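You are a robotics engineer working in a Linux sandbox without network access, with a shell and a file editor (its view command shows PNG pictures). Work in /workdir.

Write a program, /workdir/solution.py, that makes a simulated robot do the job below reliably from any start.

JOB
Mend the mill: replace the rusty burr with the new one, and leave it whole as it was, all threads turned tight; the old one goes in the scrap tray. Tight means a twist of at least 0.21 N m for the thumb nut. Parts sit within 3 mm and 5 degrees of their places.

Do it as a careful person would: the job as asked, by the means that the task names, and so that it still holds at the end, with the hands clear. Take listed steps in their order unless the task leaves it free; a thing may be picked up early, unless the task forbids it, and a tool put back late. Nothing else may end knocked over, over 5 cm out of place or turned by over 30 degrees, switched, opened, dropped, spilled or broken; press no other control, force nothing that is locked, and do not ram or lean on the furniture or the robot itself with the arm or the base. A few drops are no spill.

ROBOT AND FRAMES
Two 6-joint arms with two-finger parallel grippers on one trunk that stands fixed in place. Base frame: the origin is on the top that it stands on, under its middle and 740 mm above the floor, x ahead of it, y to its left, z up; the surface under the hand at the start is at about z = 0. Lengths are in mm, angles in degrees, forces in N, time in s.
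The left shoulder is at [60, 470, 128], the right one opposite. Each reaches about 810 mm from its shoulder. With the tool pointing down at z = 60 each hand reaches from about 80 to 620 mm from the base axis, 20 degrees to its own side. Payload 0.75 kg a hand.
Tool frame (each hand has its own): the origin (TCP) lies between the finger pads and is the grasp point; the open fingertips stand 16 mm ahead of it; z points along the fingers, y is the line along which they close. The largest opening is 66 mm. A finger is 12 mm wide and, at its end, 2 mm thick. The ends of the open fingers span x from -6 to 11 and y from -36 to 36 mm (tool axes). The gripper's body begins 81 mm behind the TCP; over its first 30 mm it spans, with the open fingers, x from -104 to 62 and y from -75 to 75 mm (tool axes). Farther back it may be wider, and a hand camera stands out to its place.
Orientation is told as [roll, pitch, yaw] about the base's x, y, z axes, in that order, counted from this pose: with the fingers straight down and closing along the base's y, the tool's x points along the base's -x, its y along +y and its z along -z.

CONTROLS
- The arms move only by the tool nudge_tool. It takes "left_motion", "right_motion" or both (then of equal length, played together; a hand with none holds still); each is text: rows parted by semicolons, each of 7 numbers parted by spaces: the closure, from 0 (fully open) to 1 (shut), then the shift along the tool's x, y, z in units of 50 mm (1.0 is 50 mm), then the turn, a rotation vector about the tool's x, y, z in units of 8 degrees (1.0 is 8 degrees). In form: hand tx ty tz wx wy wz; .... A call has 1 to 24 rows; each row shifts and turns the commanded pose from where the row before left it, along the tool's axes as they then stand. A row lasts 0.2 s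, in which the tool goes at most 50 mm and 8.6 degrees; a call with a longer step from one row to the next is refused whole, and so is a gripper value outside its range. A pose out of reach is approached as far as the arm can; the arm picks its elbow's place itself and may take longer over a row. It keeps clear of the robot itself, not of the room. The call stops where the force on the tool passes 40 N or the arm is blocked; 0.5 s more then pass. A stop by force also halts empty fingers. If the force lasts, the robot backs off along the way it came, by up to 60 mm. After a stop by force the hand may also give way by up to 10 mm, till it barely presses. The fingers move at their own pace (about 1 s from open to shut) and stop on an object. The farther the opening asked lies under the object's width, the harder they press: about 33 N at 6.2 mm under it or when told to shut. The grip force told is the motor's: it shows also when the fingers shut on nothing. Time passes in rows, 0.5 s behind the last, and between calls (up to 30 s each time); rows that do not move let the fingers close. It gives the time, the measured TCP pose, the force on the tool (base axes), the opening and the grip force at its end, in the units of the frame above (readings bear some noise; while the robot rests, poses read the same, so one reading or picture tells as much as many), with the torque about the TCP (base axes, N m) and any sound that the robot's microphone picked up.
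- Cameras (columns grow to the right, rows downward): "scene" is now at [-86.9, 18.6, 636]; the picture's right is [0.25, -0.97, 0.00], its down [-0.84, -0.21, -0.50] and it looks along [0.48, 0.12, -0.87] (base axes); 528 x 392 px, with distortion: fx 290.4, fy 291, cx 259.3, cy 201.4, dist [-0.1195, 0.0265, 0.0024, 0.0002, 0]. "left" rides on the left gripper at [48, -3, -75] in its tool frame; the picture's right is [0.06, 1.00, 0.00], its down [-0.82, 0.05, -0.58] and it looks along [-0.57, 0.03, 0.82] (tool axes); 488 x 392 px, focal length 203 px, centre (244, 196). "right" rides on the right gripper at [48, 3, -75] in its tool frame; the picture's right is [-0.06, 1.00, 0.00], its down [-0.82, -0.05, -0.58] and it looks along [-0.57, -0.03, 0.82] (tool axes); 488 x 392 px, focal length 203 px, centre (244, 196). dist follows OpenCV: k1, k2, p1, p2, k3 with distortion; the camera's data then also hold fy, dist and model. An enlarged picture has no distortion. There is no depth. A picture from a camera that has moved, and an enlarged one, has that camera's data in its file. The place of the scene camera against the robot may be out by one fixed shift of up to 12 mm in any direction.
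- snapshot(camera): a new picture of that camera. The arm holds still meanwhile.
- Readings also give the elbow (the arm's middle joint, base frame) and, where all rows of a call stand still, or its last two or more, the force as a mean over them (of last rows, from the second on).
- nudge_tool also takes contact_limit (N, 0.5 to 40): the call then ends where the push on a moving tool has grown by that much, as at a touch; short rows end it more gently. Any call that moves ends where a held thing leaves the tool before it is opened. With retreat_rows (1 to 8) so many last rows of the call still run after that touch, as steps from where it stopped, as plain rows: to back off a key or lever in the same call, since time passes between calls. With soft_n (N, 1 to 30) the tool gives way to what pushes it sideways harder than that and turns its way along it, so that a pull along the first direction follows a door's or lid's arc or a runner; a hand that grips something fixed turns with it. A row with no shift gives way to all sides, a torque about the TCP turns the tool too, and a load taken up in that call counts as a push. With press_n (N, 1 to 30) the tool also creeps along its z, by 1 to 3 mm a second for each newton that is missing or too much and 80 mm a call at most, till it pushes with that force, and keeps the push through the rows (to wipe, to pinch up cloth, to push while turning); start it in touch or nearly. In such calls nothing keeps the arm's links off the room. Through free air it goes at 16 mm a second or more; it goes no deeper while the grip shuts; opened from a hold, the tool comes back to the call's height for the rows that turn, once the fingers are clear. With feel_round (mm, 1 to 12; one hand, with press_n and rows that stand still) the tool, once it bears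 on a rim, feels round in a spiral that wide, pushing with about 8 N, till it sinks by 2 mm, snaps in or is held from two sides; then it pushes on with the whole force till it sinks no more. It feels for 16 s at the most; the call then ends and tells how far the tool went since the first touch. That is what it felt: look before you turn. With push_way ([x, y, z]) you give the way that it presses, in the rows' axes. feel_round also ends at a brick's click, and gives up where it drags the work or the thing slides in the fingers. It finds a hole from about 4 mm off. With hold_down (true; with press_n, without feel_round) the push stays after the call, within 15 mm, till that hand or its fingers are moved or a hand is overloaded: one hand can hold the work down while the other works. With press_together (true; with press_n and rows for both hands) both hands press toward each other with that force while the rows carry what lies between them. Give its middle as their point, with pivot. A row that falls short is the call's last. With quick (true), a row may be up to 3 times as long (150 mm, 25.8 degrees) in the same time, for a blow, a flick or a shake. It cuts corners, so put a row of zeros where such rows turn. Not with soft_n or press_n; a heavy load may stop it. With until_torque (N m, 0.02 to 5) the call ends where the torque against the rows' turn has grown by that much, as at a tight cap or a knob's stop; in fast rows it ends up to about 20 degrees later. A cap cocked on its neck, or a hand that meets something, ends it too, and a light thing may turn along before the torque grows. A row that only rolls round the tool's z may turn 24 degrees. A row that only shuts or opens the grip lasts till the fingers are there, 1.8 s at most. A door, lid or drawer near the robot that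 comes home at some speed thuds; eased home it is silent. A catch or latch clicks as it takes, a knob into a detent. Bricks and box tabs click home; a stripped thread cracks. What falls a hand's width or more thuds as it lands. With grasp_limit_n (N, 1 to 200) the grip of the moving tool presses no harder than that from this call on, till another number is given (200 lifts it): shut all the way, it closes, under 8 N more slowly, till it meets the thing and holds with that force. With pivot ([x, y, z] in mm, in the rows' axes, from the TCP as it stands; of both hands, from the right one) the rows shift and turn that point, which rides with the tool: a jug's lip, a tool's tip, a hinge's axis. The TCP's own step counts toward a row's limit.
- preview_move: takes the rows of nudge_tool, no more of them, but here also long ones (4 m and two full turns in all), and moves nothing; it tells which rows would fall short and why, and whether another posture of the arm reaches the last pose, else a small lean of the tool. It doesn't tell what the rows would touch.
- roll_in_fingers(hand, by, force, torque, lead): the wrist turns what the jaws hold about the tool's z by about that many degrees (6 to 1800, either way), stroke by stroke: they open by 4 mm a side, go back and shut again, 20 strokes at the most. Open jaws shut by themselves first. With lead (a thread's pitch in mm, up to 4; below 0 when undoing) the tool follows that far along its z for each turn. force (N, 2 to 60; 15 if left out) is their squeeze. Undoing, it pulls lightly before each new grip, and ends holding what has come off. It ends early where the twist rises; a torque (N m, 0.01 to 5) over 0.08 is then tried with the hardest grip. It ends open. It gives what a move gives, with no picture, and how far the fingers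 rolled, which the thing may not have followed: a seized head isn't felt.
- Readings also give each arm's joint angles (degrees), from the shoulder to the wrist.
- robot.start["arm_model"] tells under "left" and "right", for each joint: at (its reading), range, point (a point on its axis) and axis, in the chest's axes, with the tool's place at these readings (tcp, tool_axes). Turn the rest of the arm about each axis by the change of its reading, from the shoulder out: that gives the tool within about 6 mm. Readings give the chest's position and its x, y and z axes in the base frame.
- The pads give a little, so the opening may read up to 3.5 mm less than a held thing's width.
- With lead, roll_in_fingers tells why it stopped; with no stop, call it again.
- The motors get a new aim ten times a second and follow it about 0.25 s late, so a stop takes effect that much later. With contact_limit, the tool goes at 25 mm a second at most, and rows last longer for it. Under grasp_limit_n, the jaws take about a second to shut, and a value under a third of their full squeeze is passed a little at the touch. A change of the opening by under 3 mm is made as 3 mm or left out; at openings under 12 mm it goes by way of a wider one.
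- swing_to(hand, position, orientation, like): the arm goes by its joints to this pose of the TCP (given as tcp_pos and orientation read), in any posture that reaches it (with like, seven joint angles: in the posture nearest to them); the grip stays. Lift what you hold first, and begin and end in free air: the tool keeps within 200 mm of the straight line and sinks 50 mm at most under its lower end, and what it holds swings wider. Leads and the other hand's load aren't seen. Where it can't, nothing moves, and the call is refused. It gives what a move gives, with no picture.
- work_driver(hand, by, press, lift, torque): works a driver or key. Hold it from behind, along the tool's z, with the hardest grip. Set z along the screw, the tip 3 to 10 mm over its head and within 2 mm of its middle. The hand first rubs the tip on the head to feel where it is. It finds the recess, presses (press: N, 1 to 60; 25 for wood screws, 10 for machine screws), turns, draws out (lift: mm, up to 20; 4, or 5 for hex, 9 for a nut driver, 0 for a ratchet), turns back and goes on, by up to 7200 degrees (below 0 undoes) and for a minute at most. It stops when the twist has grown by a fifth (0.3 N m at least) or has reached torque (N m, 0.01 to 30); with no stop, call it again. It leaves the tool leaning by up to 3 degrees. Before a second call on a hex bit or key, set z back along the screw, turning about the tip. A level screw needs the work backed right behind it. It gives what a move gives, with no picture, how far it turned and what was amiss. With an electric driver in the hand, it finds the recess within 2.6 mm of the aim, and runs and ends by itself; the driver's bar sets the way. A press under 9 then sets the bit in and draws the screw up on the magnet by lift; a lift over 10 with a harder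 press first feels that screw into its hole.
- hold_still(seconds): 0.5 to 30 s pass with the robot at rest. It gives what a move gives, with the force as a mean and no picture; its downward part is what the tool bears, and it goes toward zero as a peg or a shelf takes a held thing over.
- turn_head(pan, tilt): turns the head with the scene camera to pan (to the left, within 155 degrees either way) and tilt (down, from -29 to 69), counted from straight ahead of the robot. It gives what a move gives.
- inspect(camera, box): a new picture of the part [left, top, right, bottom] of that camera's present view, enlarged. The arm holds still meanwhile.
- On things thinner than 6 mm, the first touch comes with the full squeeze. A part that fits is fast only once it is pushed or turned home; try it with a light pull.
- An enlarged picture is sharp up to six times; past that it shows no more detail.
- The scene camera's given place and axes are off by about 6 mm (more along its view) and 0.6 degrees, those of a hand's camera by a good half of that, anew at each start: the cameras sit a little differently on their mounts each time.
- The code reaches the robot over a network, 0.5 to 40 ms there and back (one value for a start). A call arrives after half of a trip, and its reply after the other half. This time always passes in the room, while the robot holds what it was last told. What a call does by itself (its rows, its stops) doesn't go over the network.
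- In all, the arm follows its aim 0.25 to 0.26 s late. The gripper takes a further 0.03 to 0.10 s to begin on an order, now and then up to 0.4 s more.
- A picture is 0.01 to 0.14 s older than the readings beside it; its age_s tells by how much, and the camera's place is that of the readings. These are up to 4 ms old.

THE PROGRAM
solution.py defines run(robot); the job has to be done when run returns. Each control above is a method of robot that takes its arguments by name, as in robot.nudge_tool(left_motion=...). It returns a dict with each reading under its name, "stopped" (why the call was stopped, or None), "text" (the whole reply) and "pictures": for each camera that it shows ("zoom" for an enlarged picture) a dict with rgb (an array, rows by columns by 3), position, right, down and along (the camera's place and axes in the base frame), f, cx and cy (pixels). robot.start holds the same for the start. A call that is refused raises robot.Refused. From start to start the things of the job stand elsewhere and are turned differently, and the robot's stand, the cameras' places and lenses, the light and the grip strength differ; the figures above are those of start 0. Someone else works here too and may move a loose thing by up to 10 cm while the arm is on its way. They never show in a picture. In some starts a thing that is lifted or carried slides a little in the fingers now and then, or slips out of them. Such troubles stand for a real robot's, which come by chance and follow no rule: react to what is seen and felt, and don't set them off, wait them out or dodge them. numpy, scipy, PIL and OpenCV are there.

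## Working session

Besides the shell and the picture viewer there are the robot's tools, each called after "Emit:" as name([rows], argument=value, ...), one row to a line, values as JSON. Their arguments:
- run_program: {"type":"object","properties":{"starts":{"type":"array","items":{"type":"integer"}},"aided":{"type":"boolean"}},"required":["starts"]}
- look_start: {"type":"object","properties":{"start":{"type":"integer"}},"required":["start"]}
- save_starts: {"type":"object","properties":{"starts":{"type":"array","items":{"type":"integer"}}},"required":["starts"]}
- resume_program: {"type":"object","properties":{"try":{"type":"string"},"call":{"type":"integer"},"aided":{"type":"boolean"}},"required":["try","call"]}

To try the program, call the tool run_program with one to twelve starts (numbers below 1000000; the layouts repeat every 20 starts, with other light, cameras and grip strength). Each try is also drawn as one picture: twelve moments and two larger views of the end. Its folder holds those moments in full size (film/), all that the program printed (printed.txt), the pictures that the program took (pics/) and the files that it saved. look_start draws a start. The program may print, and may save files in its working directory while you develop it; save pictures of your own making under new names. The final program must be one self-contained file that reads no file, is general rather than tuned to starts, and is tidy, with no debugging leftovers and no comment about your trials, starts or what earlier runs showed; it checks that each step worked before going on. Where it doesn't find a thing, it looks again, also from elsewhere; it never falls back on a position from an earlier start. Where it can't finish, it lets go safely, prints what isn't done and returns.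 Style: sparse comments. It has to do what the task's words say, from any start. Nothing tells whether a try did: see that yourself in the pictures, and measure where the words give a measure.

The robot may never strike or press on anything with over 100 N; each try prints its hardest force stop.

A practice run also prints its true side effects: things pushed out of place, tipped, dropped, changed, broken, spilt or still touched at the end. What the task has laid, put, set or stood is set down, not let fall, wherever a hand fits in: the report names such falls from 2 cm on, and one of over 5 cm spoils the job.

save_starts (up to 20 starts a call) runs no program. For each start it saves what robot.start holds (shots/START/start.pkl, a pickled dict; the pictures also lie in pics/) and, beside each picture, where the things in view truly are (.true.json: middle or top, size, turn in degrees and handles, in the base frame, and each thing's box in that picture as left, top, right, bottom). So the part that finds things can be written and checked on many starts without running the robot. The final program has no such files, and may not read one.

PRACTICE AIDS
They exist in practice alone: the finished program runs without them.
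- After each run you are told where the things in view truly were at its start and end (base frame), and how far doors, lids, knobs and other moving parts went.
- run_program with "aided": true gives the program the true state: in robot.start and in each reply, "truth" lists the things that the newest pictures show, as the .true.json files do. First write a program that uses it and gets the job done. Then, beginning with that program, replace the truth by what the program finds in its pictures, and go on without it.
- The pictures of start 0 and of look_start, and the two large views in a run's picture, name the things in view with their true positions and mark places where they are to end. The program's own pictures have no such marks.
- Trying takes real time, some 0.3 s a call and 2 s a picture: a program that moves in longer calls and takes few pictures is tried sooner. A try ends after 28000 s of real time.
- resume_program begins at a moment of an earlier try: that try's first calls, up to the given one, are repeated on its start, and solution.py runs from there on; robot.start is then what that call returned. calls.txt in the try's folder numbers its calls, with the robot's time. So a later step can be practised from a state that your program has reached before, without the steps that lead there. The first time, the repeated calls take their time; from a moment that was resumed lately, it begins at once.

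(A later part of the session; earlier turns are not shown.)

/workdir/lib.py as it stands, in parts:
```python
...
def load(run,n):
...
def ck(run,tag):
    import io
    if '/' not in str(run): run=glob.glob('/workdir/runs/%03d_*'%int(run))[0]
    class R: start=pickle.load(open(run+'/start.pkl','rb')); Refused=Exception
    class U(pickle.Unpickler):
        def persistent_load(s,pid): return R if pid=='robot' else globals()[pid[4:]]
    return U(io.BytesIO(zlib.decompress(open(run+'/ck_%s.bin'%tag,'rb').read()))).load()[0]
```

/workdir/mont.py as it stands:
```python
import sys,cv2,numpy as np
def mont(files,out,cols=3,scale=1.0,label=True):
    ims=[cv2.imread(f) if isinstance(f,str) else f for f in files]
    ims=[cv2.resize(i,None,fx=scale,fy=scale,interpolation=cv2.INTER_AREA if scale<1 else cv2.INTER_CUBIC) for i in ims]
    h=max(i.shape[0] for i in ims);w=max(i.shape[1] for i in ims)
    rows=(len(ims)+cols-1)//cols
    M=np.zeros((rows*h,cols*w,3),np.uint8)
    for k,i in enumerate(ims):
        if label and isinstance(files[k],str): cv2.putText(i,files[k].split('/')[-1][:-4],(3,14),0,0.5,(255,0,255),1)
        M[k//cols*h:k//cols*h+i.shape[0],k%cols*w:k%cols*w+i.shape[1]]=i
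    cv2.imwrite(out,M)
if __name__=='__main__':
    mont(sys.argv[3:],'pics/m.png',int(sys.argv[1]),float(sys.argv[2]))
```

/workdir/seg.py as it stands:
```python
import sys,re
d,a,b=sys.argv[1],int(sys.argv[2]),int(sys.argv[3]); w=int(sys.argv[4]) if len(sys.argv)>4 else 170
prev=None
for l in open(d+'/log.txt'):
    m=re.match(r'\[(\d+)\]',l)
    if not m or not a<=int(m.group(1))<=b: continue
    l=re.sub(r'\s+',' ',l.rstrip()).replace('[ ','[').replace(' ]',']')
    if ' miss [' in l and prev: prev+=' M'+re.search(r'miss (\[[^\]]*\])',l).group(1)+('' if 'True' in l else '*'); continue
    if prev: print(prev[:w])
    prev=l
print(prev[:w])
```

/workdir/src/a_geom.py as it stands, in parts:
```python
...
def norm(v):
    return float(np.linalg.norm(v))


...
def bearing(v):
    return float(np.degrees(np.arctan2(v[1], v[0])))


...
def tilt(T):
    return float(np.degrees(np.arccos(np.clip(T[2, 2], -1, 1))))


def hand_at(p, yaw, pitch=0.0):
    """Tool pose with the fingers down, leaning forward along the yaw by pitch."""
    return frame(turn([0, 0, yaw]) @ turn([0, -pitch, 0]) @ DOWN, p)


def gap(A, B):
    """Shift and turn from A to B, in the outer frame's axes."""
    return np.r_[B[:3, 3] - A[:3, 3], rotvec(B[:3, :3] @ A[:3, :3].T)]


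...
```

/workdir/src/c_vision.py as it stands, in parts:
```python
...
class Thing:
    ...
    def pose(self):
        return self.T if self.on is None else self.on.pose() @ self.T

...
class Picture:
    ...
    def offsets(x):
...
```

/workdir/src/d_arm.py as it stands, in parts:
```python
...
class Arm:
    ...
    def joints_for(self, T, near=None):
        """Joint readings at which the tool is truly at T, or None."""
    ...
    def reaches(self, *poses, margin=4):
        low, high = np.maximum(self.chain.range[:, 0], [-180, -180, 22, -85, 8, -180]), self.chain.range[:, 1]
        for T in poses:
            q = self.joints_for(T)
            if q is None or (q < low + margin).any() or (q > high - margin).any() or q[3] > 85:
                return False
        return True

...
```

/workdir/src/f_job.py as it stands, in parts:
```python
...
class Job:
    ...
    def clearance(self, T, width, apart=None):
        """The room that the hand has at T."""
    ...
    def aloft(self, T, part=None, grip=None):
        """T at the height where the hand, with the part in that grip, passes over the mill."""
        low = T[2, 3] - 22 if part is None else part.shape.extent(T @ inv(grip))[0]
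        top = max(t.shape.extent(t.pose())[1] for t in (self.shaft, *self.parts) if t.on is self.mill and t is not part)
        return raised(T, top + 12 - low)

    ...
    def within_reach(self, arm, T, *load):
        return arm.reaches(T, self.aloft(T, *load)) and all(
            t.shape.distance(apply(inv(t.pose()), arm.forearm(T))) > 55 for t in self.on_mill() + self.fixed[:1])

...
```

View /workdir/runs/044_start1019/film.png

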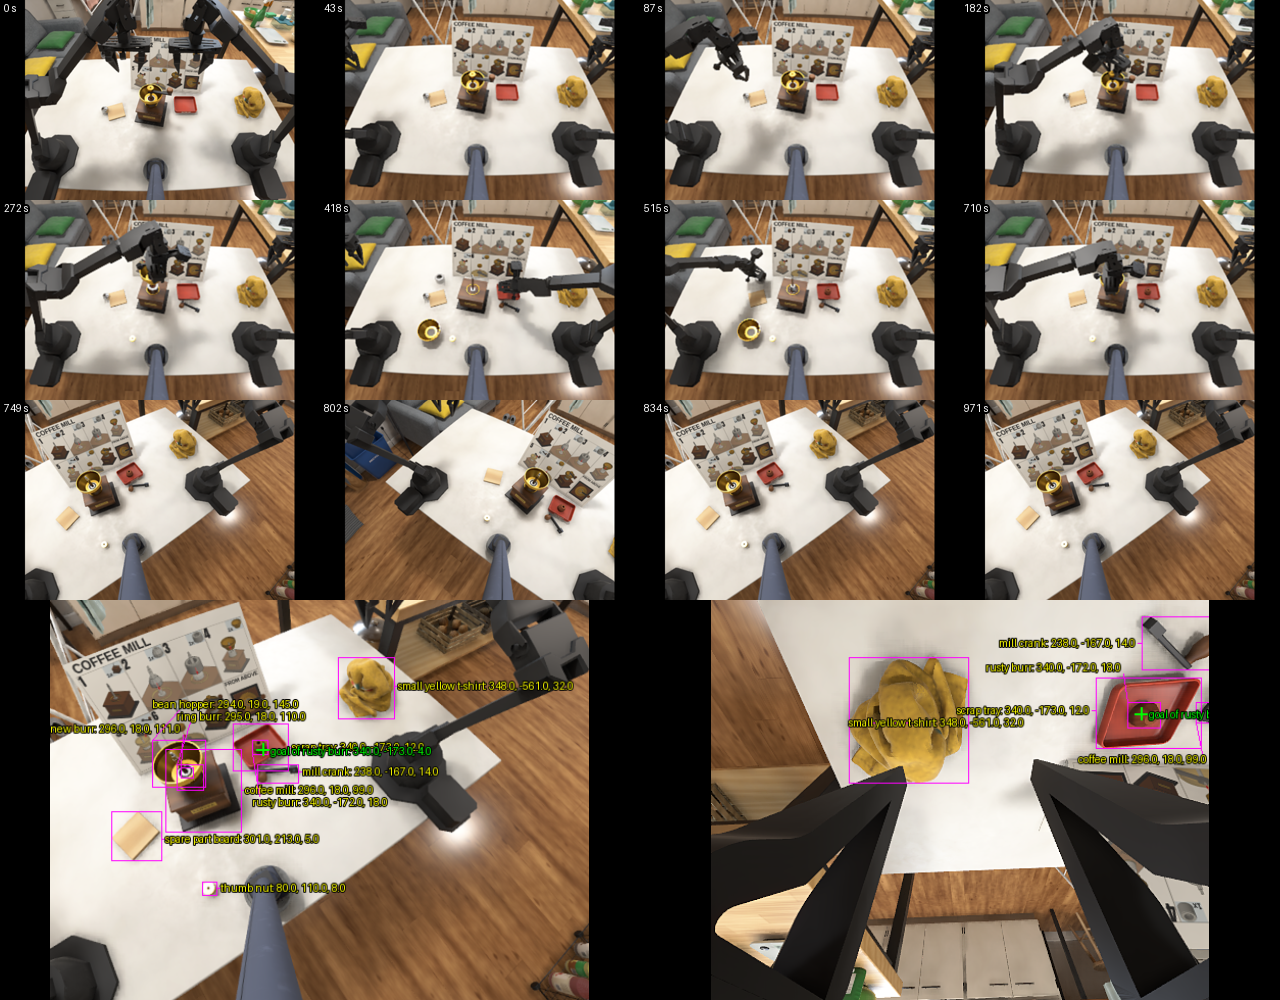

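```bash
cd /workdir && ls runs/044_start1019/ck_* | sed 's/.*ck_//' | sort -V | head -12 | tr '\n' ' '; python3 - <<'EOF'
from lib import *
j=ck('runs/044_start1019','step153')
print(j.mill.T[:3,3],bearing(j.mill.T[:3,0]),[ (t.name,t.T[:3,3],bearing(t.T[:3,0])) for t in j.fixed])
p=j.crank
print(p.on and p.on.name,p.lost,gap(np.eye(4),p.T),p.blocked)
for arm in j.arms:
  for grip in p.holds[0][1]:
    H=p.pose()@grip
    q=arm.joints_for(H)
    print(arm.hand,'lean',180-tilt(H),'clear',j.clearance(H,p.opening,p),'reach',arm.reaches(H),arm.reaches(j.aloft(H,p,grip)),q,arm.joints_for(j.aloft(H,p,grip)),j.within_reach(arm,H,p,grip) if q is not None else None)
print(j.arms[0].chain.range)
EOF
```

```text
step0.bin step64.bin step126.bin step134.bin step149.bin step153.bin step162.bin step181.bin step194.bin step214.bin step227.bin step266.bin [300.55  20.41   0.58] -101.73888930306602 [('mast', array([0., 0., 0.]), 0.0), ('arm base', array([ 59.91, 470.12,   0.  ]), 0.0), ('arm base', array([  60.29, -469.88,    0.  ]), 0.0), ('leaflet', array([459.62, -61.67,   0.34]), -5.736046375786219)]
mill True [ -0.34  -0.1  178.65   0.17   4.43   0.04] []
left lean 4.435587036431144 clear 72.83226435792443 reach True False [-64.56  37.85  39.44   3.14 104.48  36.43] [-64.56  46.91  14.65   3.53 120.19  37.37] False
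left lean 4.435587036431144 clear 73.18028764137819 reach True False [ -64.16   36.1    42.46    3.09  103.12 -143.26] [ -64.16   41.69   24.64    3.33  115.34 -142.57] False
right lean 4.435587036431144 clear 72.83226435792443 reach True False [ 63.43  39.09  37.21   0.99  99.31 165.3 ] None False
right lean 4.435587036431144 clear 73.18028764137819 reach True False [ 63.61  41.95  31.9    0.96 101.87 -14.49] None False
[[-175.  175.]
 [-104.   70.]
 [   2.  178.]
 [-175.  175.]
 [-105.  126.]
 [-175.  175.]]
```

```bash
cd /workdir && python3 - <<'EOF'
from lib import *
import json
out=[]
for n in range(20):
    J=json.load(open(f'shots/{n}/pics/000_scene.true.json')); J=J if isinstance(J,list) else J.get('things',J)
    m={t['name']:t for t in J}['coffee mill']; c=np.array(m['centre'][:2])
    out.append((n,int(c[0]),int(c[1]),int(min(norm(c-[60,470]),norm(c-[60,-470])))))
print(out)
j=ck('runs/044_start1019','step153'); arm=j.arms[0]; arm.offsets[:]=0; arm.base=np.eye(4)
for z in (207,215,228,240,265):
    print(z,[(r,None if q is None else (round(q[2]),round(q[4]))) for r in range(480,560,10) for q in [arm.joints_for(hand_at([60+r*.5,470-r*.866,z],-60))]])
EOF
```

```text
[(0, 216, 131, 373), (1, 260, 131, 393), (2, 195, -5, 484), (3, 317, 96, 453), (4, 208, -21, 472), (5, 180, 75, 412), (6, 238, -47, 458), (7, 304, -29, 504), (8, 229, 107, 400), (9, 303, 64, 473), (10, 180, 54, 432), (11, 237, -22, 481), (12, 276, -26, 493), (13, 238, 91, 418), (14, 204, -19, 473), (15, 276, 156, 381), (16, 261, 48, 467), (17, 205, 53, 441), (18, 203, 62, 432), (19, 296, 18, 509)]
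207 [(480, (58, 96)), (490, (54, 98)), (500, (49, 100)), (510, (44, 102)), (520, (37, 105)), (530, (29, 109)), (540, None), (550, None)]
215 [(480, (56, 98)), (490, (52, 100)), (500, (47, 102)), (510, (41, 104)), (520, (34, 107)), (530, (23, 112)), (540, None), (550, None)]
228 [(480, (53, 101)), (490, (48, 103)), (500, (43, 105)), (510, (36, 108)), (520, (27, 112)), (530, None), (540, None), (550, None)]
240 [(480, (49, 104)), (490, (44, 106)), (500, (38, 108)), (510, (30, 112)), (520, None), (530, None), (540, None), (550, None)]
265 [(480, (40, 110)), (490, (33, 113)), (500, (23, 118)), (510, None), (520, None), (530, None), (540, None), (550, None)]
```

```bash
cd /workdir && grep -n "TROUBLE" runs/044_start1022/log.txt | cut -c1-140; grep "CHECKPOINT" runs/044_start1022/log.txt | awk '{printf "%s ",$3}'; n=$(grep -m1 TROUBLE runs/044_start1022/log.txt | sed 's/^\[\([0-9]*\)\].*/\1/'); echo; python3 seg.py runs/044_start1022 $((n-8)) $((n+22)) 150 | grep -v "TRUTH \(rusty\|new\|ring\|hopper\|mill\)"
```

```text
5536:[3317] TROUBLE Slip stopped in row 10 (right hand): the held thing left the tool; the commanded pose is now the measured one thumb nut
5658:[3386] TROUBLE Awkward the thumb nut needs another grip thumb nut
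5670:[3389] TROUBLE Awkward the thumb nut needs another grip thumb nut
5801:[3455] TROUBLE Slip the fingers missed the thumb nut thumb nut
5915:[3565] TROUBLE Trouble the thumb nut was not found None
6020:[3670] TROUBLE Trouble the thumb nut was not found None
6104:[3751] TROUBLE Awkward the thumb nut is not where it was thumb nut
6209:[3856] TROUBLE Trouble the thumb nut was not found None
step0 step5 step73 step81 step95 step115 step129 step148 step161 step183 step196 step217 step232 step260 step308 step316 step351 step362 step390 step399 step439 step449 step465 step578 step632 step731 step786 step795 step809 step827 step849 step857 step876 step982 step1037 step1046 step1059 step1078 step1102 step1113 step1140 step1218 step1272 step1281 step1295 step1316 step1342 step1351 step1370 step1481 step1536 step1543 step1556 step1574 step1598 step1607 step1624 step1717 step1775 step1783 step1796 step1814 step1843 step1851 step1870 step1997 step2048 step2056 step2069 step2093 step2118 step2127 step2145 step2233 step2286 step2294 step2307 step2327 step2352 step2363 step2383 step2484 step2536 step2550 step2564 step2587 step2613 step2621 step2640 step2745 step2802 step2817 step2829 step2848 step2882 step2890 step2908 step3019 step3076 step3087 step3100 step3118 step3145 step3153 step3169 step3253 step3306 step3315 step3319 step3328 step3346 step3381 step3386 step3389 step3400 step3416 step3428 step3448 step3461 step3565 step3670 step3745 step3751 
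[3309] NOTE 326 sight all 0.79 mil 0.76 sha 0.16 hop 0.81 cra 0.58 thu 0.69 [203.6 -16.83 0.12] [-0.2 -0.45 -73.13] thumb nut [1.5 0.1 194.3 0.1 0.6 -
[3310] . r 4931.60 [202.37 -19.98 227.97] [-2.4 -2.2 -122.6] F [4.5 14.8 5.3] tw -0.00 w 43.30 0.10 M[0.69 -0.51 1.57 -0.18 0.06 0.19]
[3311] . r 4933.10 [200.47 -21.11 212.71] [-2.4 -2.1 -123.2] F [3.5 14. 4.1] tw 0.01 w 43.30 0.00 M[-1.21 -1.64 0.31 -0.07 -0.01 -0.24]
[3312] . r 4934.10 [201.78 -20.13 212.45] [-2.4 -1.8 -122.7] F [-3.5 -10.7 -4.6] tw -0.01 w 43.30 0.00 M[0.1 -0.65 0.05 0.15 -0.18 0.27]
[3313] . r 4935.20 [201.68 -19.93 212.44] [-2.5 -1.8 -122.7] F [-1.8 -4.5 -0.4] tw -0.03 w 26.40 33.20
[3313] TRUTH thumb nut [197.0, -4.0, 202.0] -81.00 0 mill [197.0, -3.0, 99.0]
[3314] . r 4936.10 [202.05 -20.51 215.92] [-2.2 -2.1 -122.7] F [-4.4 -10.8 -4.5] tw -0.03 w 26.40 33.30 M[0.39 -0.65 -0.54 0.19 0.04 -0.05]*
[3315] . r 4937.10 [201.12 -19.78 218.92] [-2.2 -2.1 -122.7] F [-2.3 -10.6 -4.8] tw -0.00 w 26.40 33.00 M[-0.55 0.08 -1.54 0.2 0.05 -0.08]*
[3315] CHECKPOINT step3315 real 6936
[3316] . r 4942.90 [153.19 -53.49 238.07] [2. -2. 149.7] F [2.9 12.1 3.5] tw 0.01 w 26.40 33.30
[3317] . r 4945.90 [128.37 -71.8 239.23] [2.6 0. 103.9] F [0. -1.3 -0.2] tw -0.00 w 0.00 24.30 heard: thud stopped in row 10 (right hand): the held th
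[3317] TROUBLE Slip stopped in row 10 (right hand): the held thing left the tool; the commanded pose is now the measured one thumb nut
[3317] TRUTH crank [209.0, -45.0, 193.0] -73.00 5 mill [197.0, -3.0, 99.0]
[3317] TRUTH thumb nut [104.0, -41.0, 8.0] -170.00 180 mill [197.0, -3.0, 99.0]
[3318] . r 4947.10 [128.07 -71.7 239.21] [2.7 -0.1 103.9] F [-0.3 -2.1 -1.1] tw 0.03 w 14.10 0.00
[3319] . r 4948.80 [127.45 -72.13 264.11] [2.7 -0.1 102.6] F [-1.6 -9.5 -5.1] tw -0.01 w 14.10 0.00 M[-0.62 -0.43 -5.11 0.08 0.07 -1.53]
[3319] CHECKPOINT step3319 real 6950
[3320] . r 4954.20 [277.16 -435.49 293.] [3.3 2.6 9.1] F [-3.1 0.1 -4.] tw -0.00 w 14.10 0.10
[3321] . r 4956.10 [292.09 -471.4 297.13] [3.4 2.7 0.3] F [-4.6 0. -5.3] tw 0.02 w 14.10 0.00 M[1.9 -1.42 -2.87 0.89 0.79 -0.21]
[3323] NOTE 327 mill 0.73 [202.92 -17.03 -0.4] -73.07 0.23
[3323] leaflet 0.78 [583.84 -11.83 130.51] -12.10
[3325] NOTE 328 recognise thumb nut 0.63 [108.05 -54.69 -1.18] 1.52 [(0.63, 2), (0.63, 180), (0.45, 19), (0.44, 20), (0.44, 18), (0.61, 3), (0.44, 19)
[3326] NOTE 329 recognise thumb nut 0.63 [107.86 -54.57 -0.74] 1.78 [(0.63, 2), (0.62, 179), (0.47, 20), (0.45, 20), (0.47, 18), (0.62, 3), (0.46, 18)
[3327] NOTE 330 recognise thumb nut 0.05 [229.55 18.45 93.] 0.00 [(0.05, 0), (0.0, 180), (0.05, 22), (0.05, 22), (0.05, 22), (0.05, 22), (0.05, 22), (
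[3328] NOTE 331 recognise thumb nut 0.05 [213.76 -55.87 96.] 22.00 [(-0.25, 0), (-0.3, 180), (-0.25, 21), (-0.25, 22), (-0.25, 22), (-0.25, 22), (0.05
[3328] CHECKPOINT step3328 real 6970
[3329] . r 4969.50 [201.62 -16.92 246.86] [-14.9 4.3 -72.4] F [-4.8 -13.1 -7.1] tw 0.00 w 38.10 0.10
[3330] . r 4970.20 [201.61 -16.81 246.86] [-14.9 4.3 -72.3] F [-5.2 -11.5 -5.7] tw 0.02 w 38.10 0.10 M[-5.76 2.66 4.95 0.31 -1.24 -0.08]
[3332] NOTE 332 sight all 0.80 mil 0.83 sha 0.36 hop 0.80 cra 0.75 [204.1 -15.85 -0.05] [0.04 -0.38 -73.2] crank [0.4 0.2 179.8 -1.3 5.3 -0.1]
[3333] . r 4972.60 [204.45 -22. 218.98] [-4.9 5. -73.4] F [5.7 12.9 4.2] tw -0.04 w 38.10 0.00 M[-0.69 -2.22 -1.91 -0.44 0.25 0.04]
[3335] NOTE 333 sight all 0.78 mil 0.84 sha 0.36 hop 0.77 cra 0.76 [202.98 -16.42 0.18] [-0.11 -0.23 -73.4] crank [0.5 0.1 179.3 0.7 5.2 0.1]
[3336] . r 4974.50 [202.55 -20.52 209.56] [-2.6 5.2 -73.1] F [4.4 11.6 3.9] tw -0.02 w 38.10 0.00 M[-1.39 0.03 -0.04 -0.06 0.06 0.33]
[3337] . r 4975.40 [205.66 -19.35 210.06] [-2.1 5.6 -73.4] F [-3.6 -9.5 -4.4] tw 0.01 w 38.10 0.00 M[1.73 1.2 0.46 0.47 -0.31 0.01]
[3338] . r 4976.40 [204.97 -20.75 209.9] [-2.4 5.3 -73.5] F [-2.2 -5.8 -2.6] tw -0.03 w 38.10 0.00 M[1.03 -0.2 0.3 0.1 -0.1 -0.08]
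[3339] . r 4977.90 [203.06 -20.79 196.05] [-2.7 5.3 -73.6] F [4.4 13. 3.3] tw -0.00 w 38.10 0.00 M[-0.87 -0.23 0.45 0.02 0.17 -0.03]
```

```bash
cd /workdir && python3 seg.py runs/044_start1022 400 640 190 | grep "NOTE\|bears\|seated\|TRUTH \(crank\|thumb\)\|tighten\|CHECK" | sed 's/ mill \[.*//' | awk '/tighten/{t=t" "$4; getline; next} {if(t){print "tighten" t; t=""} print}' | head -60
```

```text
[403] NOTE 46 sight all 0.78 mil 0.75 sha 0.41 hop 0.82 [202.35 -17.59 -0.02] [-0.22 -0.29 -63.88]
[406] NOTE 47 sight all 0.74 mil 0.58 sha 0.31 hop 0.79 [203.7 -19.12 0.14] [-0.49 -0.92 -63.75]
[411] bears crank 3.95 0 [0.98 -0.17] [0.59 0.09 196.75 0.1 -0.21 0.03]
[417] bears crank 2.34 1 [0.74 0.01] [0.39 -0.48 187.78 -0.41 -0.14 0.18]
[424] NOTE 48 sight all 0.73 mil 0.74 sha 0.29 hop 0.77 [202.77 -17.74 0.32] [-0.18 -0.32 -64.11]
[429] bears crank 2.16 0 [0.06 -0.33] [0.14 -0. 186.52 0.08 -0.17 0.03]
[433] bears crank 2.42 1 [0.06 -0.33] [-0.14 -0.62 180.59 -0.63 0.14 -0.17]
[433] seated crank [-0.14 -0.62 180.59 -0.63 0.14 -0.17]
[435] TRUTH crank [214.0, -44.0, 193.0] -64.00 4
[439] NOTE 49 sight all 0.75 mil 0.70 sha 0.66 hop 0.76 [201.47 -18.69 0.11] [-0.27 -0.13 -64.42]
[439] NOTE 50 inspect crank 0.73 0.74 [-0.72 0.24 177.3 -2.29 4.91 1.25] True
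[439] TRUTH crank [214.0, -44.0, 193.0] -64.00 4
[439] CHECKPOINT step439 real 910
[442] NOTE 51 locate thumb nut 0.78 [115.46 -228.73 0.22] 0.47
[448] TRUTH thumb nut [110.0, -216.0, 8.0] -145.00 0
[449] CHECKPOINT step449 real 924
[452] NOTE 52 sight all 0.65 mil 0.23 sha 0.52 hop 0.72 cra 0.54 [204.04 -14.17 -0.13] [1.48 0.11 -65.4]
[457] NOTE 53 sight all 0.65 mil 0.18 sha 0.46 hop 0.72 cra 0.51 [203.93 -13.62 0.12] [1.72 0.31 -65.33]
[460] bears thumb nut 2.29 0 [-0.01 -0.22] [-0.02 0. 196.23 0.13 -0. -158.65]
[460] seated thumb nut [-0.02 0. 196.23 0.13 -0. -158.65]
[462] TRUTH thumb nut [195.0, -5.0, 202.0] -148.00 0
[465] NOTE 54 sight all 0.74 mil 0.65 sha 0.67 hop 0.79 cra 0.68 [201.54 -18.54 -0.14] [-0.25 -0.03 -64.93]
[465] NOTE 55 inspect thumb nut 0.84 0.84 [0.55 -0.23 193.81 0.12 -0.04 0.] True
[465] TRUTH thumb nut [195.0, -5.0, 202.0] -148.00 0
[465] CHECKPOINT step465 real 952
[469] NOTE 56 sight all 0.73 mil 0.70 sha 0.42 hop 0.80 cra 0.33 thu 0.68 [202.09 -17.65 -0.06] [-0.45 -0.01 -64.91] thumb nut [0.9 -0.9 194.5 0.2 0.3 0.] crank [-0.1 0. 178. -3.9 -1.3 -2.1]
[475] TRUTH thumb nut [195.0, -5.0, 201.0] -108.00 0
[475] TRUTH crank [214.0, -44.0, 193.0] -64.00 4
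[479] NOTE 57 sight all 0.73 mil 0.67 sha 0.35 hop 0.80 cra 0.30 thu 0.68 [202.21 -17.86 0.15] [-0.37 0. -64.78] thumb nut [0.9 -0.9 193.4 0.2 0.2 0.] crank [-0.1 -0. 178. -4.4 -1. -3.2]
[483] TRUTH thumb nut [195.0, -5.0, 200.0] -66.00 0
[483] TRUTH crank [214.0, -43.0, 193.0] -64.00 4
[487] NOTE 58 sight all 0.73 mil 0.68 sha 0.40 hop 0.81 cra 0.26 thu 0.69 [202.24 -17.4 0.1] [-0.35 -0.01 -64.42] thumb nut [1. -0.9 192.6 0.3 0.1 -0.] crank [-0.1 -0. 178. -4.6 -1.7 -4.1]
[492] TRUTH thumb nut [195.0, -5.0, 200.0] -18.00 0
[492] TRUTH crank [214.0, -43.0, 193.0] -64.00 4
[496] NOTE 59 sight all 0.73 mil 0.67 sha 0.33 hop 0.81 cra 0.29 thu 0.68 [202.33 -17.96 0.1] [-0.45 -0.08 -64.72] thumb nut [1. -1. 191.7 0.3 0.1 -0.] crank [0.1 -0. 178. -5.5 -3. -4.]
[500] TRUTH thumb nut [195.0, -4.0, 199.0] 23.00 0
[500] TRUTH crank [214.0, -43.0, 193.0] -64.00 4
[504] NOTE 60 sight all 0.73 mil 0.66 sha 0.34 hop 0.81 cra 0.29 thu 0.68 [201.8 -17.61 -0.08] [-0.44 -0.03 -64.64] thumb nut [0.9 -0.9 190.8 0.2 0.3 0.] crank [0. -0.1 178. -5.9 -2.1 -3.8]
[508] TRUTH thumb nut [195.0, -4.0, 198.0] 62.00 0
[508] TRUTH crank [214.0, -43.0, 193.0] -64.00 4
[512] NOTE 61 sight all 0.73 mil 0.72 sha 0.33 hop 0.81 cra 0.33 thu 0.65 [202.32 -17.37 0.22] [-0.25 -0.11 -64.76] thumb nut [0.9 -0.8 189.9 0.2 0.3 0.] crank [0.3 -0.2 178. -5.9 -5.7 -5.]
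[517] TRUTH thumb nut [195.0, -4.0, 197.0] 99.00 0
[517] TRUTH crank [214.0, -43.0, 194.0] -64.00 3
[521] NOTE 62 sight all 0.73 mil 0.66 sha 0.37 hop 0.80 cra 0.34 thu 0.67 [202.06 -17.29 -0.13] [-0.35 -0.02 -64.48] thumb nut [0.9 -0.9 189. 0.2 0.3 0.] crank [0.4 -0.2 178. -5. -6.3 -6.2]
[526] TRUTH thumb nut [195.0, -4.0, 196.0] -161.00 0
[526] TRUTH crank [213.0, -42.0, 196.0] -65.00 0
[530] NOTE 63 sight all 0.69 mil 0.50 sha 0.41 hop 0.75 cra 0.45 thu 0.78 [202.88 -15.85 0.02] [0.46 -0.05 -63.12] thumb nut [0.8 -0.5 188.6 -0.3 -0.2 0.] crank [0.5 -0.3 178.1 -3.8 -8.3 -5.
tighten 0.14 0.21 0.19 0.13 0.15 0.09 0.02 -0.01 0.04 0.08 0.18 0.26 0.32 0.36
[578] CHECKPOINT step578 real 1223
[582] NOTE 64 sight all 0.74 mil 0.77 sha 0.28 hop 0.78 cra 0.65 thu 0.63 [202.08 -17.45 0.05] [-0.27 -0.16 -64.13] thumb nut [0.8 -0.7 188.5 0.1 0.4 -0.] crank [0.3 -0.5 178.1 -5.5 -4.2 -0.
[587] TRUTH thumb nut [195.0, -4.0, 197.0] 155.00 0
[587] TRUTH crank [213.0, -43.0, 194.0] -65.00 4
[591] NOTE 65 sight all 0.72 mil 0.66 sha 0.36 hop 0.77 cra 0.58 thu 0.62 [201.98 -17.1 -0.09] [-0.12 -0.18 -64.43] thumb nut [0.8 -0.7 189.2 0.1 0.3 -0.] crank [0.1 -0.7 178.1 -6.4 0.4 -0.]
[594] TRUTH thumb nut [195.0, -4.0, 198.0] 115.00 0
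[594] TRUTH crank [214.0, -43.0, 193.0] -64.00 5
[601] TRUTH thumb nut [195.0, -4.0, 199.0] 76.00 0
[601] TRUTH crank [214.0, -43.0, 193.0] -64.00 5
[605] NOTE 66 sight all 0.74 mil 0.79 sha 0.55 hop 0.78 cra 0.62 thu 0.64 [202.24 -17. -0.09] [-0.15 -0.15 -64.85] thumb nut [0.7 -0.7 191. 0. 0.5 -0.] crank [0.1 -0.9 178.1 -7.1 2.1 0.3]
[610] TRUTH thumb nut [195.0, -4.0, 200.0] 36.00 0
[610] TRUTH crank [214.0, -43.0, 193.0] -64.00 5
```

```bash
cd /workdir && python3 seg.py runs/044_start1022 3381 3480 200 | grep "NOTE\|bears\|seated\|TRUTH \(thumb\)\|TROUBLE\|held\|down\|touch" | grep -v "NOTE [0-9]* mill" | sed 's/ mill \[.*//; s/np.float64//g' | cut -c1-170 | head -60
```

```text
[3381] NOTE 337 sight all 0.75 mil 0.70 sha 0.59 hop 0.77 [202.96 -17.39 0.23] [-0.04 -0.28 -73.32]
[3381] NOTE 338 inspect crank 0.74 0.74 [-1.39 1.01 177.16 -2.27 6.3 0.9] True
[3386] NOTE 339 locate thumb nut 0.70 [109.82 -54.45 -5.95] 2.79
[3386] TROUBLE Awkward the thumb nut needs another grip thumb nut
[3386] TRUTH thumb nut [104.0, -41.0, 8.0] -170.00 180
[3389] NOTE 340 locate thumb nut 0.69 [109.48 -54.86 -6.45] 4.51
[3389] TROUBLE Awkward the thumb nut needs another grip thumb nut
[3389] TRUTH thumb nut [104.0, -41.0, 8.0] -170.00 180
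[3392] NOTE 341 locate thumb nut 0.74 [109.97 -54.29 -5.42] 2.08
[3395] touch thumb nut 2.22 [-1.9 -5.2 14.9] [-0.99 0.84 1.72 0.47 0.01 -0.3]
[3397] touch thumb nut 3.72 [-0.2 -0.3 8.8] [-0.33 1.25 -0.31 0.05 -0.04 0.06]
[3399] TRUTH thumb nut [104.0, -42.0, 8.0] -170.00 180
[3405] held thumb nut 0.79 [-0.55 -0.29 -0.26 0.67 -0.53 0.31] at [-1.92 -0.29 23.13]
[3414] down thumb nut [129.52 -228.86 -5.22] 0.10
[3416] TRUTH thumb nut [125.0, -216.0, 8.0] 91.00 178
[3419] NOTE 342 locate thumb nut 0.73 [129.98 -229.92 -4.95] 0.77
[3423] touch thumb nut 3.01 [-1. -4.9 22.7] [-0.01 -1.72 2.51 -0.13 -0.1 -0.33]
[3424] touch thumb nut 4.51 [-2.5 -9.1 7.9] [-0.26 -1.65 -0.35 -0.45 0.06 -0.45]
[3427] TRUTH thumb nut [123.0, -217.0, 8.0] 90.00 180
[3431] held thumb nut 0.68 [-0.51 -0.01 0.01 0.06 -0.29 -0.] at [1.49 -0.01 21.08]
[3431] NOTE 343 sight all 0.66 mil 0.50 sha 0.46 hop 0.71 cra 0.52 [204.83 -15.02 0.15] [0.9 -0.34 -74.41]
[3435] held thumb nut 0.58 [0.06 -0.08 -0.55 0.22 -0.46 0.] at [1.55 -0.09 20.53]
[3435] NOTE 344 sight all 0.67 mil 0.35 sha 0.49 hop 0.73 cra 0.51 [204.37 -13.11 -0.03] [1.45 0.26 -74.28]
[3443] seated thumb nut [0.36 -0.23 185.27 -0.15 -0.29 -69.35]
[3445] TRUTH thumb nut [196.0, -4.0, 197.0] 47.00 175
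[3448] NOTE 345 sight all 0.73 mil 0.65 sha 0.55 hop 0.80 cra 0.63 [202.82 -16.58 -0.79] [0. -0.16 -73.56]
[3448] NOTE 346 inspect thumb nut 0.50 0.51 [1.02 0.21 193.68 0.31 0.97 0.] True
[3448] TRUTH thumb nut [196.0, -4.0, 197.0] 47.00 175
[3452] NOTE 347 sight all 0.66 mil 0.65 sha 0.12 hop 0.80 cra 0.36 thu 0.28 [202.36 -17.27 0.01] [-0.6 -0.2 -73.43] thumb nut [2.1 -0.8 194.9 -0.2 1.3 0.] crank [-1.2 0.7
[3455] TROUBLE Slip the fingers missed the thumb nut thumb nut
[3455] TRUTH thumb nut [196.0, -4.0, 197.0] 35.00 180
[3461] NOTE 348 sight all 0.71 mil 0.60 sha 0.58 hop 0.81 cra 0.55 [202.93 -15.2 -0.36] [0.31 0.08 -72.17]
[3461] NOTE 349 inspect thumb nut 0.50 0.38 [0.99 0.46 193.47 3.5 -1.19 0.] True
[3461] TRUTH thumb nut [196.0, -4.0, 197.0] 38.00 175
[3466] NOTE 351 recognise thumb nut 0.05 [229.55 18.24 93.] 0.00 [(0.05, 0), (0.0, 180), (0.05, 22), (0.05, 22), (0.05, 22), (0.05, 22), (0.05, 22), (0.05, 0)]
[3467] NOTE 352 recognise thumb nut 0.19 [141.64 -35.93 92.29] 10.07 [(-0.3, 150), (-0.13, 154), (-0.3, 150), (-0.12, 154), (-0.13, 147), (-0.05, 87), (-0.11, 21), ((0.19
[3468] NOTE 353 recognise thumb nut 0.06 [203.87 35.81 105.94] 74.33 [(-0.3, 46), ((0.06), 74), ((0.05), 125), (-0.25, 0), (-0.3, 180), (-0.25, 22), (-0.25, 22), (-0.25, 
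[3469] NOTE 354 recognise thumb nut -0.25 [217.9 -26.14 93.] 0.00 [(-0.25, 0), (-0.3, 180), (-0.25, 22), (-0.25, 22), (-0.25, 22), (-0.25, 22), (-0.25, 22), (-0.25, 0)]
[3472] NOTE 355 recognise thumb nut 0.00 [225.85 11.57 109.] 180.00 [(-0.1, 125), (-0.25, 0), (0.0, 180), (-0.25, 22), (-0.25, 22), (-0.25, 22), (-0.25, 22), (-0.25, 0)]
[3473] NOTE 356 recognise thumb nut 0.25 [122.05 -20.26 104.2] 66.89 [(-0.3, 149), (-0.17, 114), ((0.25), 67), (-0.14, 42), (-0.11, 144), (-0.09, 26), (-0.13, 20), ((0.18
[3474] NOTE 357 recognise thumb nut 0.16 [-70.12 240.97 10.82] 58.25 [((0.12), 88), ((0.14), 87), ((0.07), 87), ((0.06), 66), (0.15, 64), (0.16, 58), (np.float6
[3477] NOTE 358 recognise thumb nut 0.05 [217.48 21.68 93.] 0.00 [(0.05, 0), (0.0, 180), (0.05, 22), (0.05, 22), (0.05, 22), (0.05, 22), (0.05, 22), (0.05, 0)]
[3478] NOTE 359 recognise thumb nut 0.05 [188.61 -30.01 113.9] 124.41 [(0.04, 124), (0.05, 124), (-0.16, 144), (-0.12, 137), (-0.11, 22), (-0.12, 66), (-0.05, 131), (-0.0
[3479] NOTE 360 recognise thumb nut 0.30 [223.98 -54.59 107.9] 89.61 [(0.3, 90), (0.29, 60), (0.26, 83), (0.22, 53), (-0.13, 24), (-0.17, 149), (-0.12, 26), (-0.25, 0)]
```

```bash
cd /workdir && for s in 1019 1014 1048 1035; do echo "== $s"; grep "held hopper\|TROUBLE.*hopper\|locate hopper\|TRUTH hopper\|inspect hopper" runs/044_start$s/log.txt | sed 's/\s\+/ /g; s/\[ /[/g; s/ mill \[.*//' | cut -c1-120 | head -13; done; grep -B3 -m1 "TROUBLE" runs/044_start1035/log.txt | cut -c1-200
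```

```text
== 1019
[153] TRUTH hopper [296.0, 18.0, 145.0] -102.00 0
[153] TRUTH hopper [296.0, 18.0, 145.0] -102.00 0
[172] TRUTH hopper [294.0, 19.0, 145.0] -101.00 0
[185] held hopper 0.64 [0.36 0.95 0.65 -0.65 -0.62 0. ] at [4.22 51.45 54.23]
[194] TRUTH hopper [109.0, 215.0, 26.0] -99.00 0
[383] NOTE 69 locate hopper 0.78 [115.56 219.09 -0.48] 1.13
[388] TRUTH hopper [108.0, 213.0, 26.0] -101.00 0
[393] held hopper 0.25 [0. 0. 0. -0. 0. 0.] at [2.21 50.5 51.27]
[393] TROUBLE Stuck the hopper has shifted in the fingers hopper
[393] TRUTH hopper [274.0, 21.0, 227.0] -98.00 19
[397] held hopper 0.31 [0. 0. 0. -0. 0. 0.] at [2.21 50.5 51.27]
[407] TRUTH hopper [439.0, 231.0, 26.0] -101.00 0
[410] NOTE 70 locate hopper 0.78 [445.43 233.6 0.23] 1.15
== 1014
[141] TRUTH hopper [205.0, -18.0, 145.0] -124.00 0
[150] held hopper 0.64 [-1.17 -0.04 0.25 -0.23 -0.26 0. ] at [1.89 50.46 53.28]
[153] held hopper 0.73 [-0.39 0.4 -0.39 -0.48 -0.39 -0. ] at [1.5 50.86 52.88]
[155] held hopper 0.74 [0.08 -0.11 -0.55 -0.13 0.14 -0. ] at [1.57 50.75 52.34]
[163] TRUTH hopper [392.0, -384.0, 26.0] 179.00 0
[362] NOTE 41 locate hopper 0.75 [386.75 -377.41 0.59] 1.57
[367] TRUTH hopper [392.0, -384.0, 26.0] 179.00 0
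[372] held hopper 0.36 [0. 0. 0. -0. 0. 0.] at [2.74 50.5 52.42]
[372] TROUBLE Stuck the hopper has shifted in the fingers hopper
[372] TRUTH hopper [215.0, -19.0, 230.0] -124.00 10
[376] held hopper 0.72 [-0.01 -3.66 3.95 4.39 -0.36 -0. ] at [2.73 46.84 56.37]
[384] TRUTH hopper [390.0, -385.0, 26.0] 179.00 0
[387] NOTE 42 locate hopper 0.74 [385.27 -378.28 0.49] 1.55
== 1048
[141] TRUTH hopper [229.0, 109.0, 145.0] -95.00 1
[154] held hopper 0.63 [0.78 -3.76 5.02 5. -1.48 0.36] at [3.95 46.74 57.27]
[163] TRUTH hopper [330.0, 474.0, 26.0] -17.00 0
[287] TRUTH hopper [330.0, 474.0, 26.0] -17.00 0
[359] NOTE 43 locate hopper 0.74 [326.04 474.45 0.37] 1.10
[362] TRUTH hopper [333.0, 473.0, 26.0] -22.00 1
[367] held hopper 0.40 [0. 0. 0. 0. 0. 0.] at [3.68 50.5 52.54]
[367] TROUBLE Stuck the hopper has shifted in the fingers hopper
[367] TRUTH hopper [228.0, 103.0, 232.0] -98.00 6
[371] held hopper 0.65 [-2.78 -5.31 6.2 6.68 0.67 1.4 ] at [0.9 45.19 58.74]
[380] TRUTH hopper [346.0, 474.0, 26.0] -22.00 0
[383] NOTE 44 locate hopper 0.77 [341.54 474.1 0.16] 1.10
[387] TRUTH hopper [346.0, 472.0, 26.0] -22.00 0
== 1035
[138] TRUTH hopper [276.0, 155.0, 145.0] -71.00 1
[148] held hopper 0.71 [-1.08 0.63 -0.56 -1.22 -0.43 0. ] at [1.59 51.13 51.98]
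[151] held hopper 0.69 [0.11 -0.01 0.98 0.43 0.03 0. ] at [1.71 51.12 52.96]
[153] held hopper 0.70 [-0.22 0.05 -0.6 -0.25 -0.21 0. ] at [1.49 51.17 52.36]
[161] TRUTH hopper [413.0, 484.0, 26.0] -21.00 0
[336] NOTE 34 locate hopper 0.76 [402.14 499.71 1.7 ] 1.18
[339] NOTE 35 locate hopper 0.77 [402.32 499.47 1.91] 1.24
[342] TRUTH hopper [321.0, 488.0, 26.0] -17.00 0
[344] held hopper 0.11 [0. 0. 0. 0. 0. 0.] at [2.42 50.5 52.63]
[344] TROUBLE Slip the hopper is not in the fingers hopper
[344] TRUTH hopper [321.0, 488.0, 26.0] -16.00 0
[354] NOTE 38 locate hopper 0.79 [309.9 504.19 1.18] 1.15
[357] TRUTH hopper [318.0, 488.0, 26.0] -12.00 1
[343]    . l 496.70 [394.46 447.54  82.08] [ 3.3 -2.1 -9.6] F [ 1.  -0.2 -6.3] tw 0.03 w 0.00 23.20
[343]    miss [-0.5  -1.19 -1.68 -0.36  0.05 -0.07] lag [-0.43  0.47  0.23  0.35 -1.07 -0.29  0.17  0.64  0.42  0.18  0.13  0.14] True
[344] held hopper 0.11 [0. 0. 0. 0. 0. 0.] at [ 2.42 50.5  52.63]
[344] TROUBLE Slip the hopper is not in the fingers hopper
```

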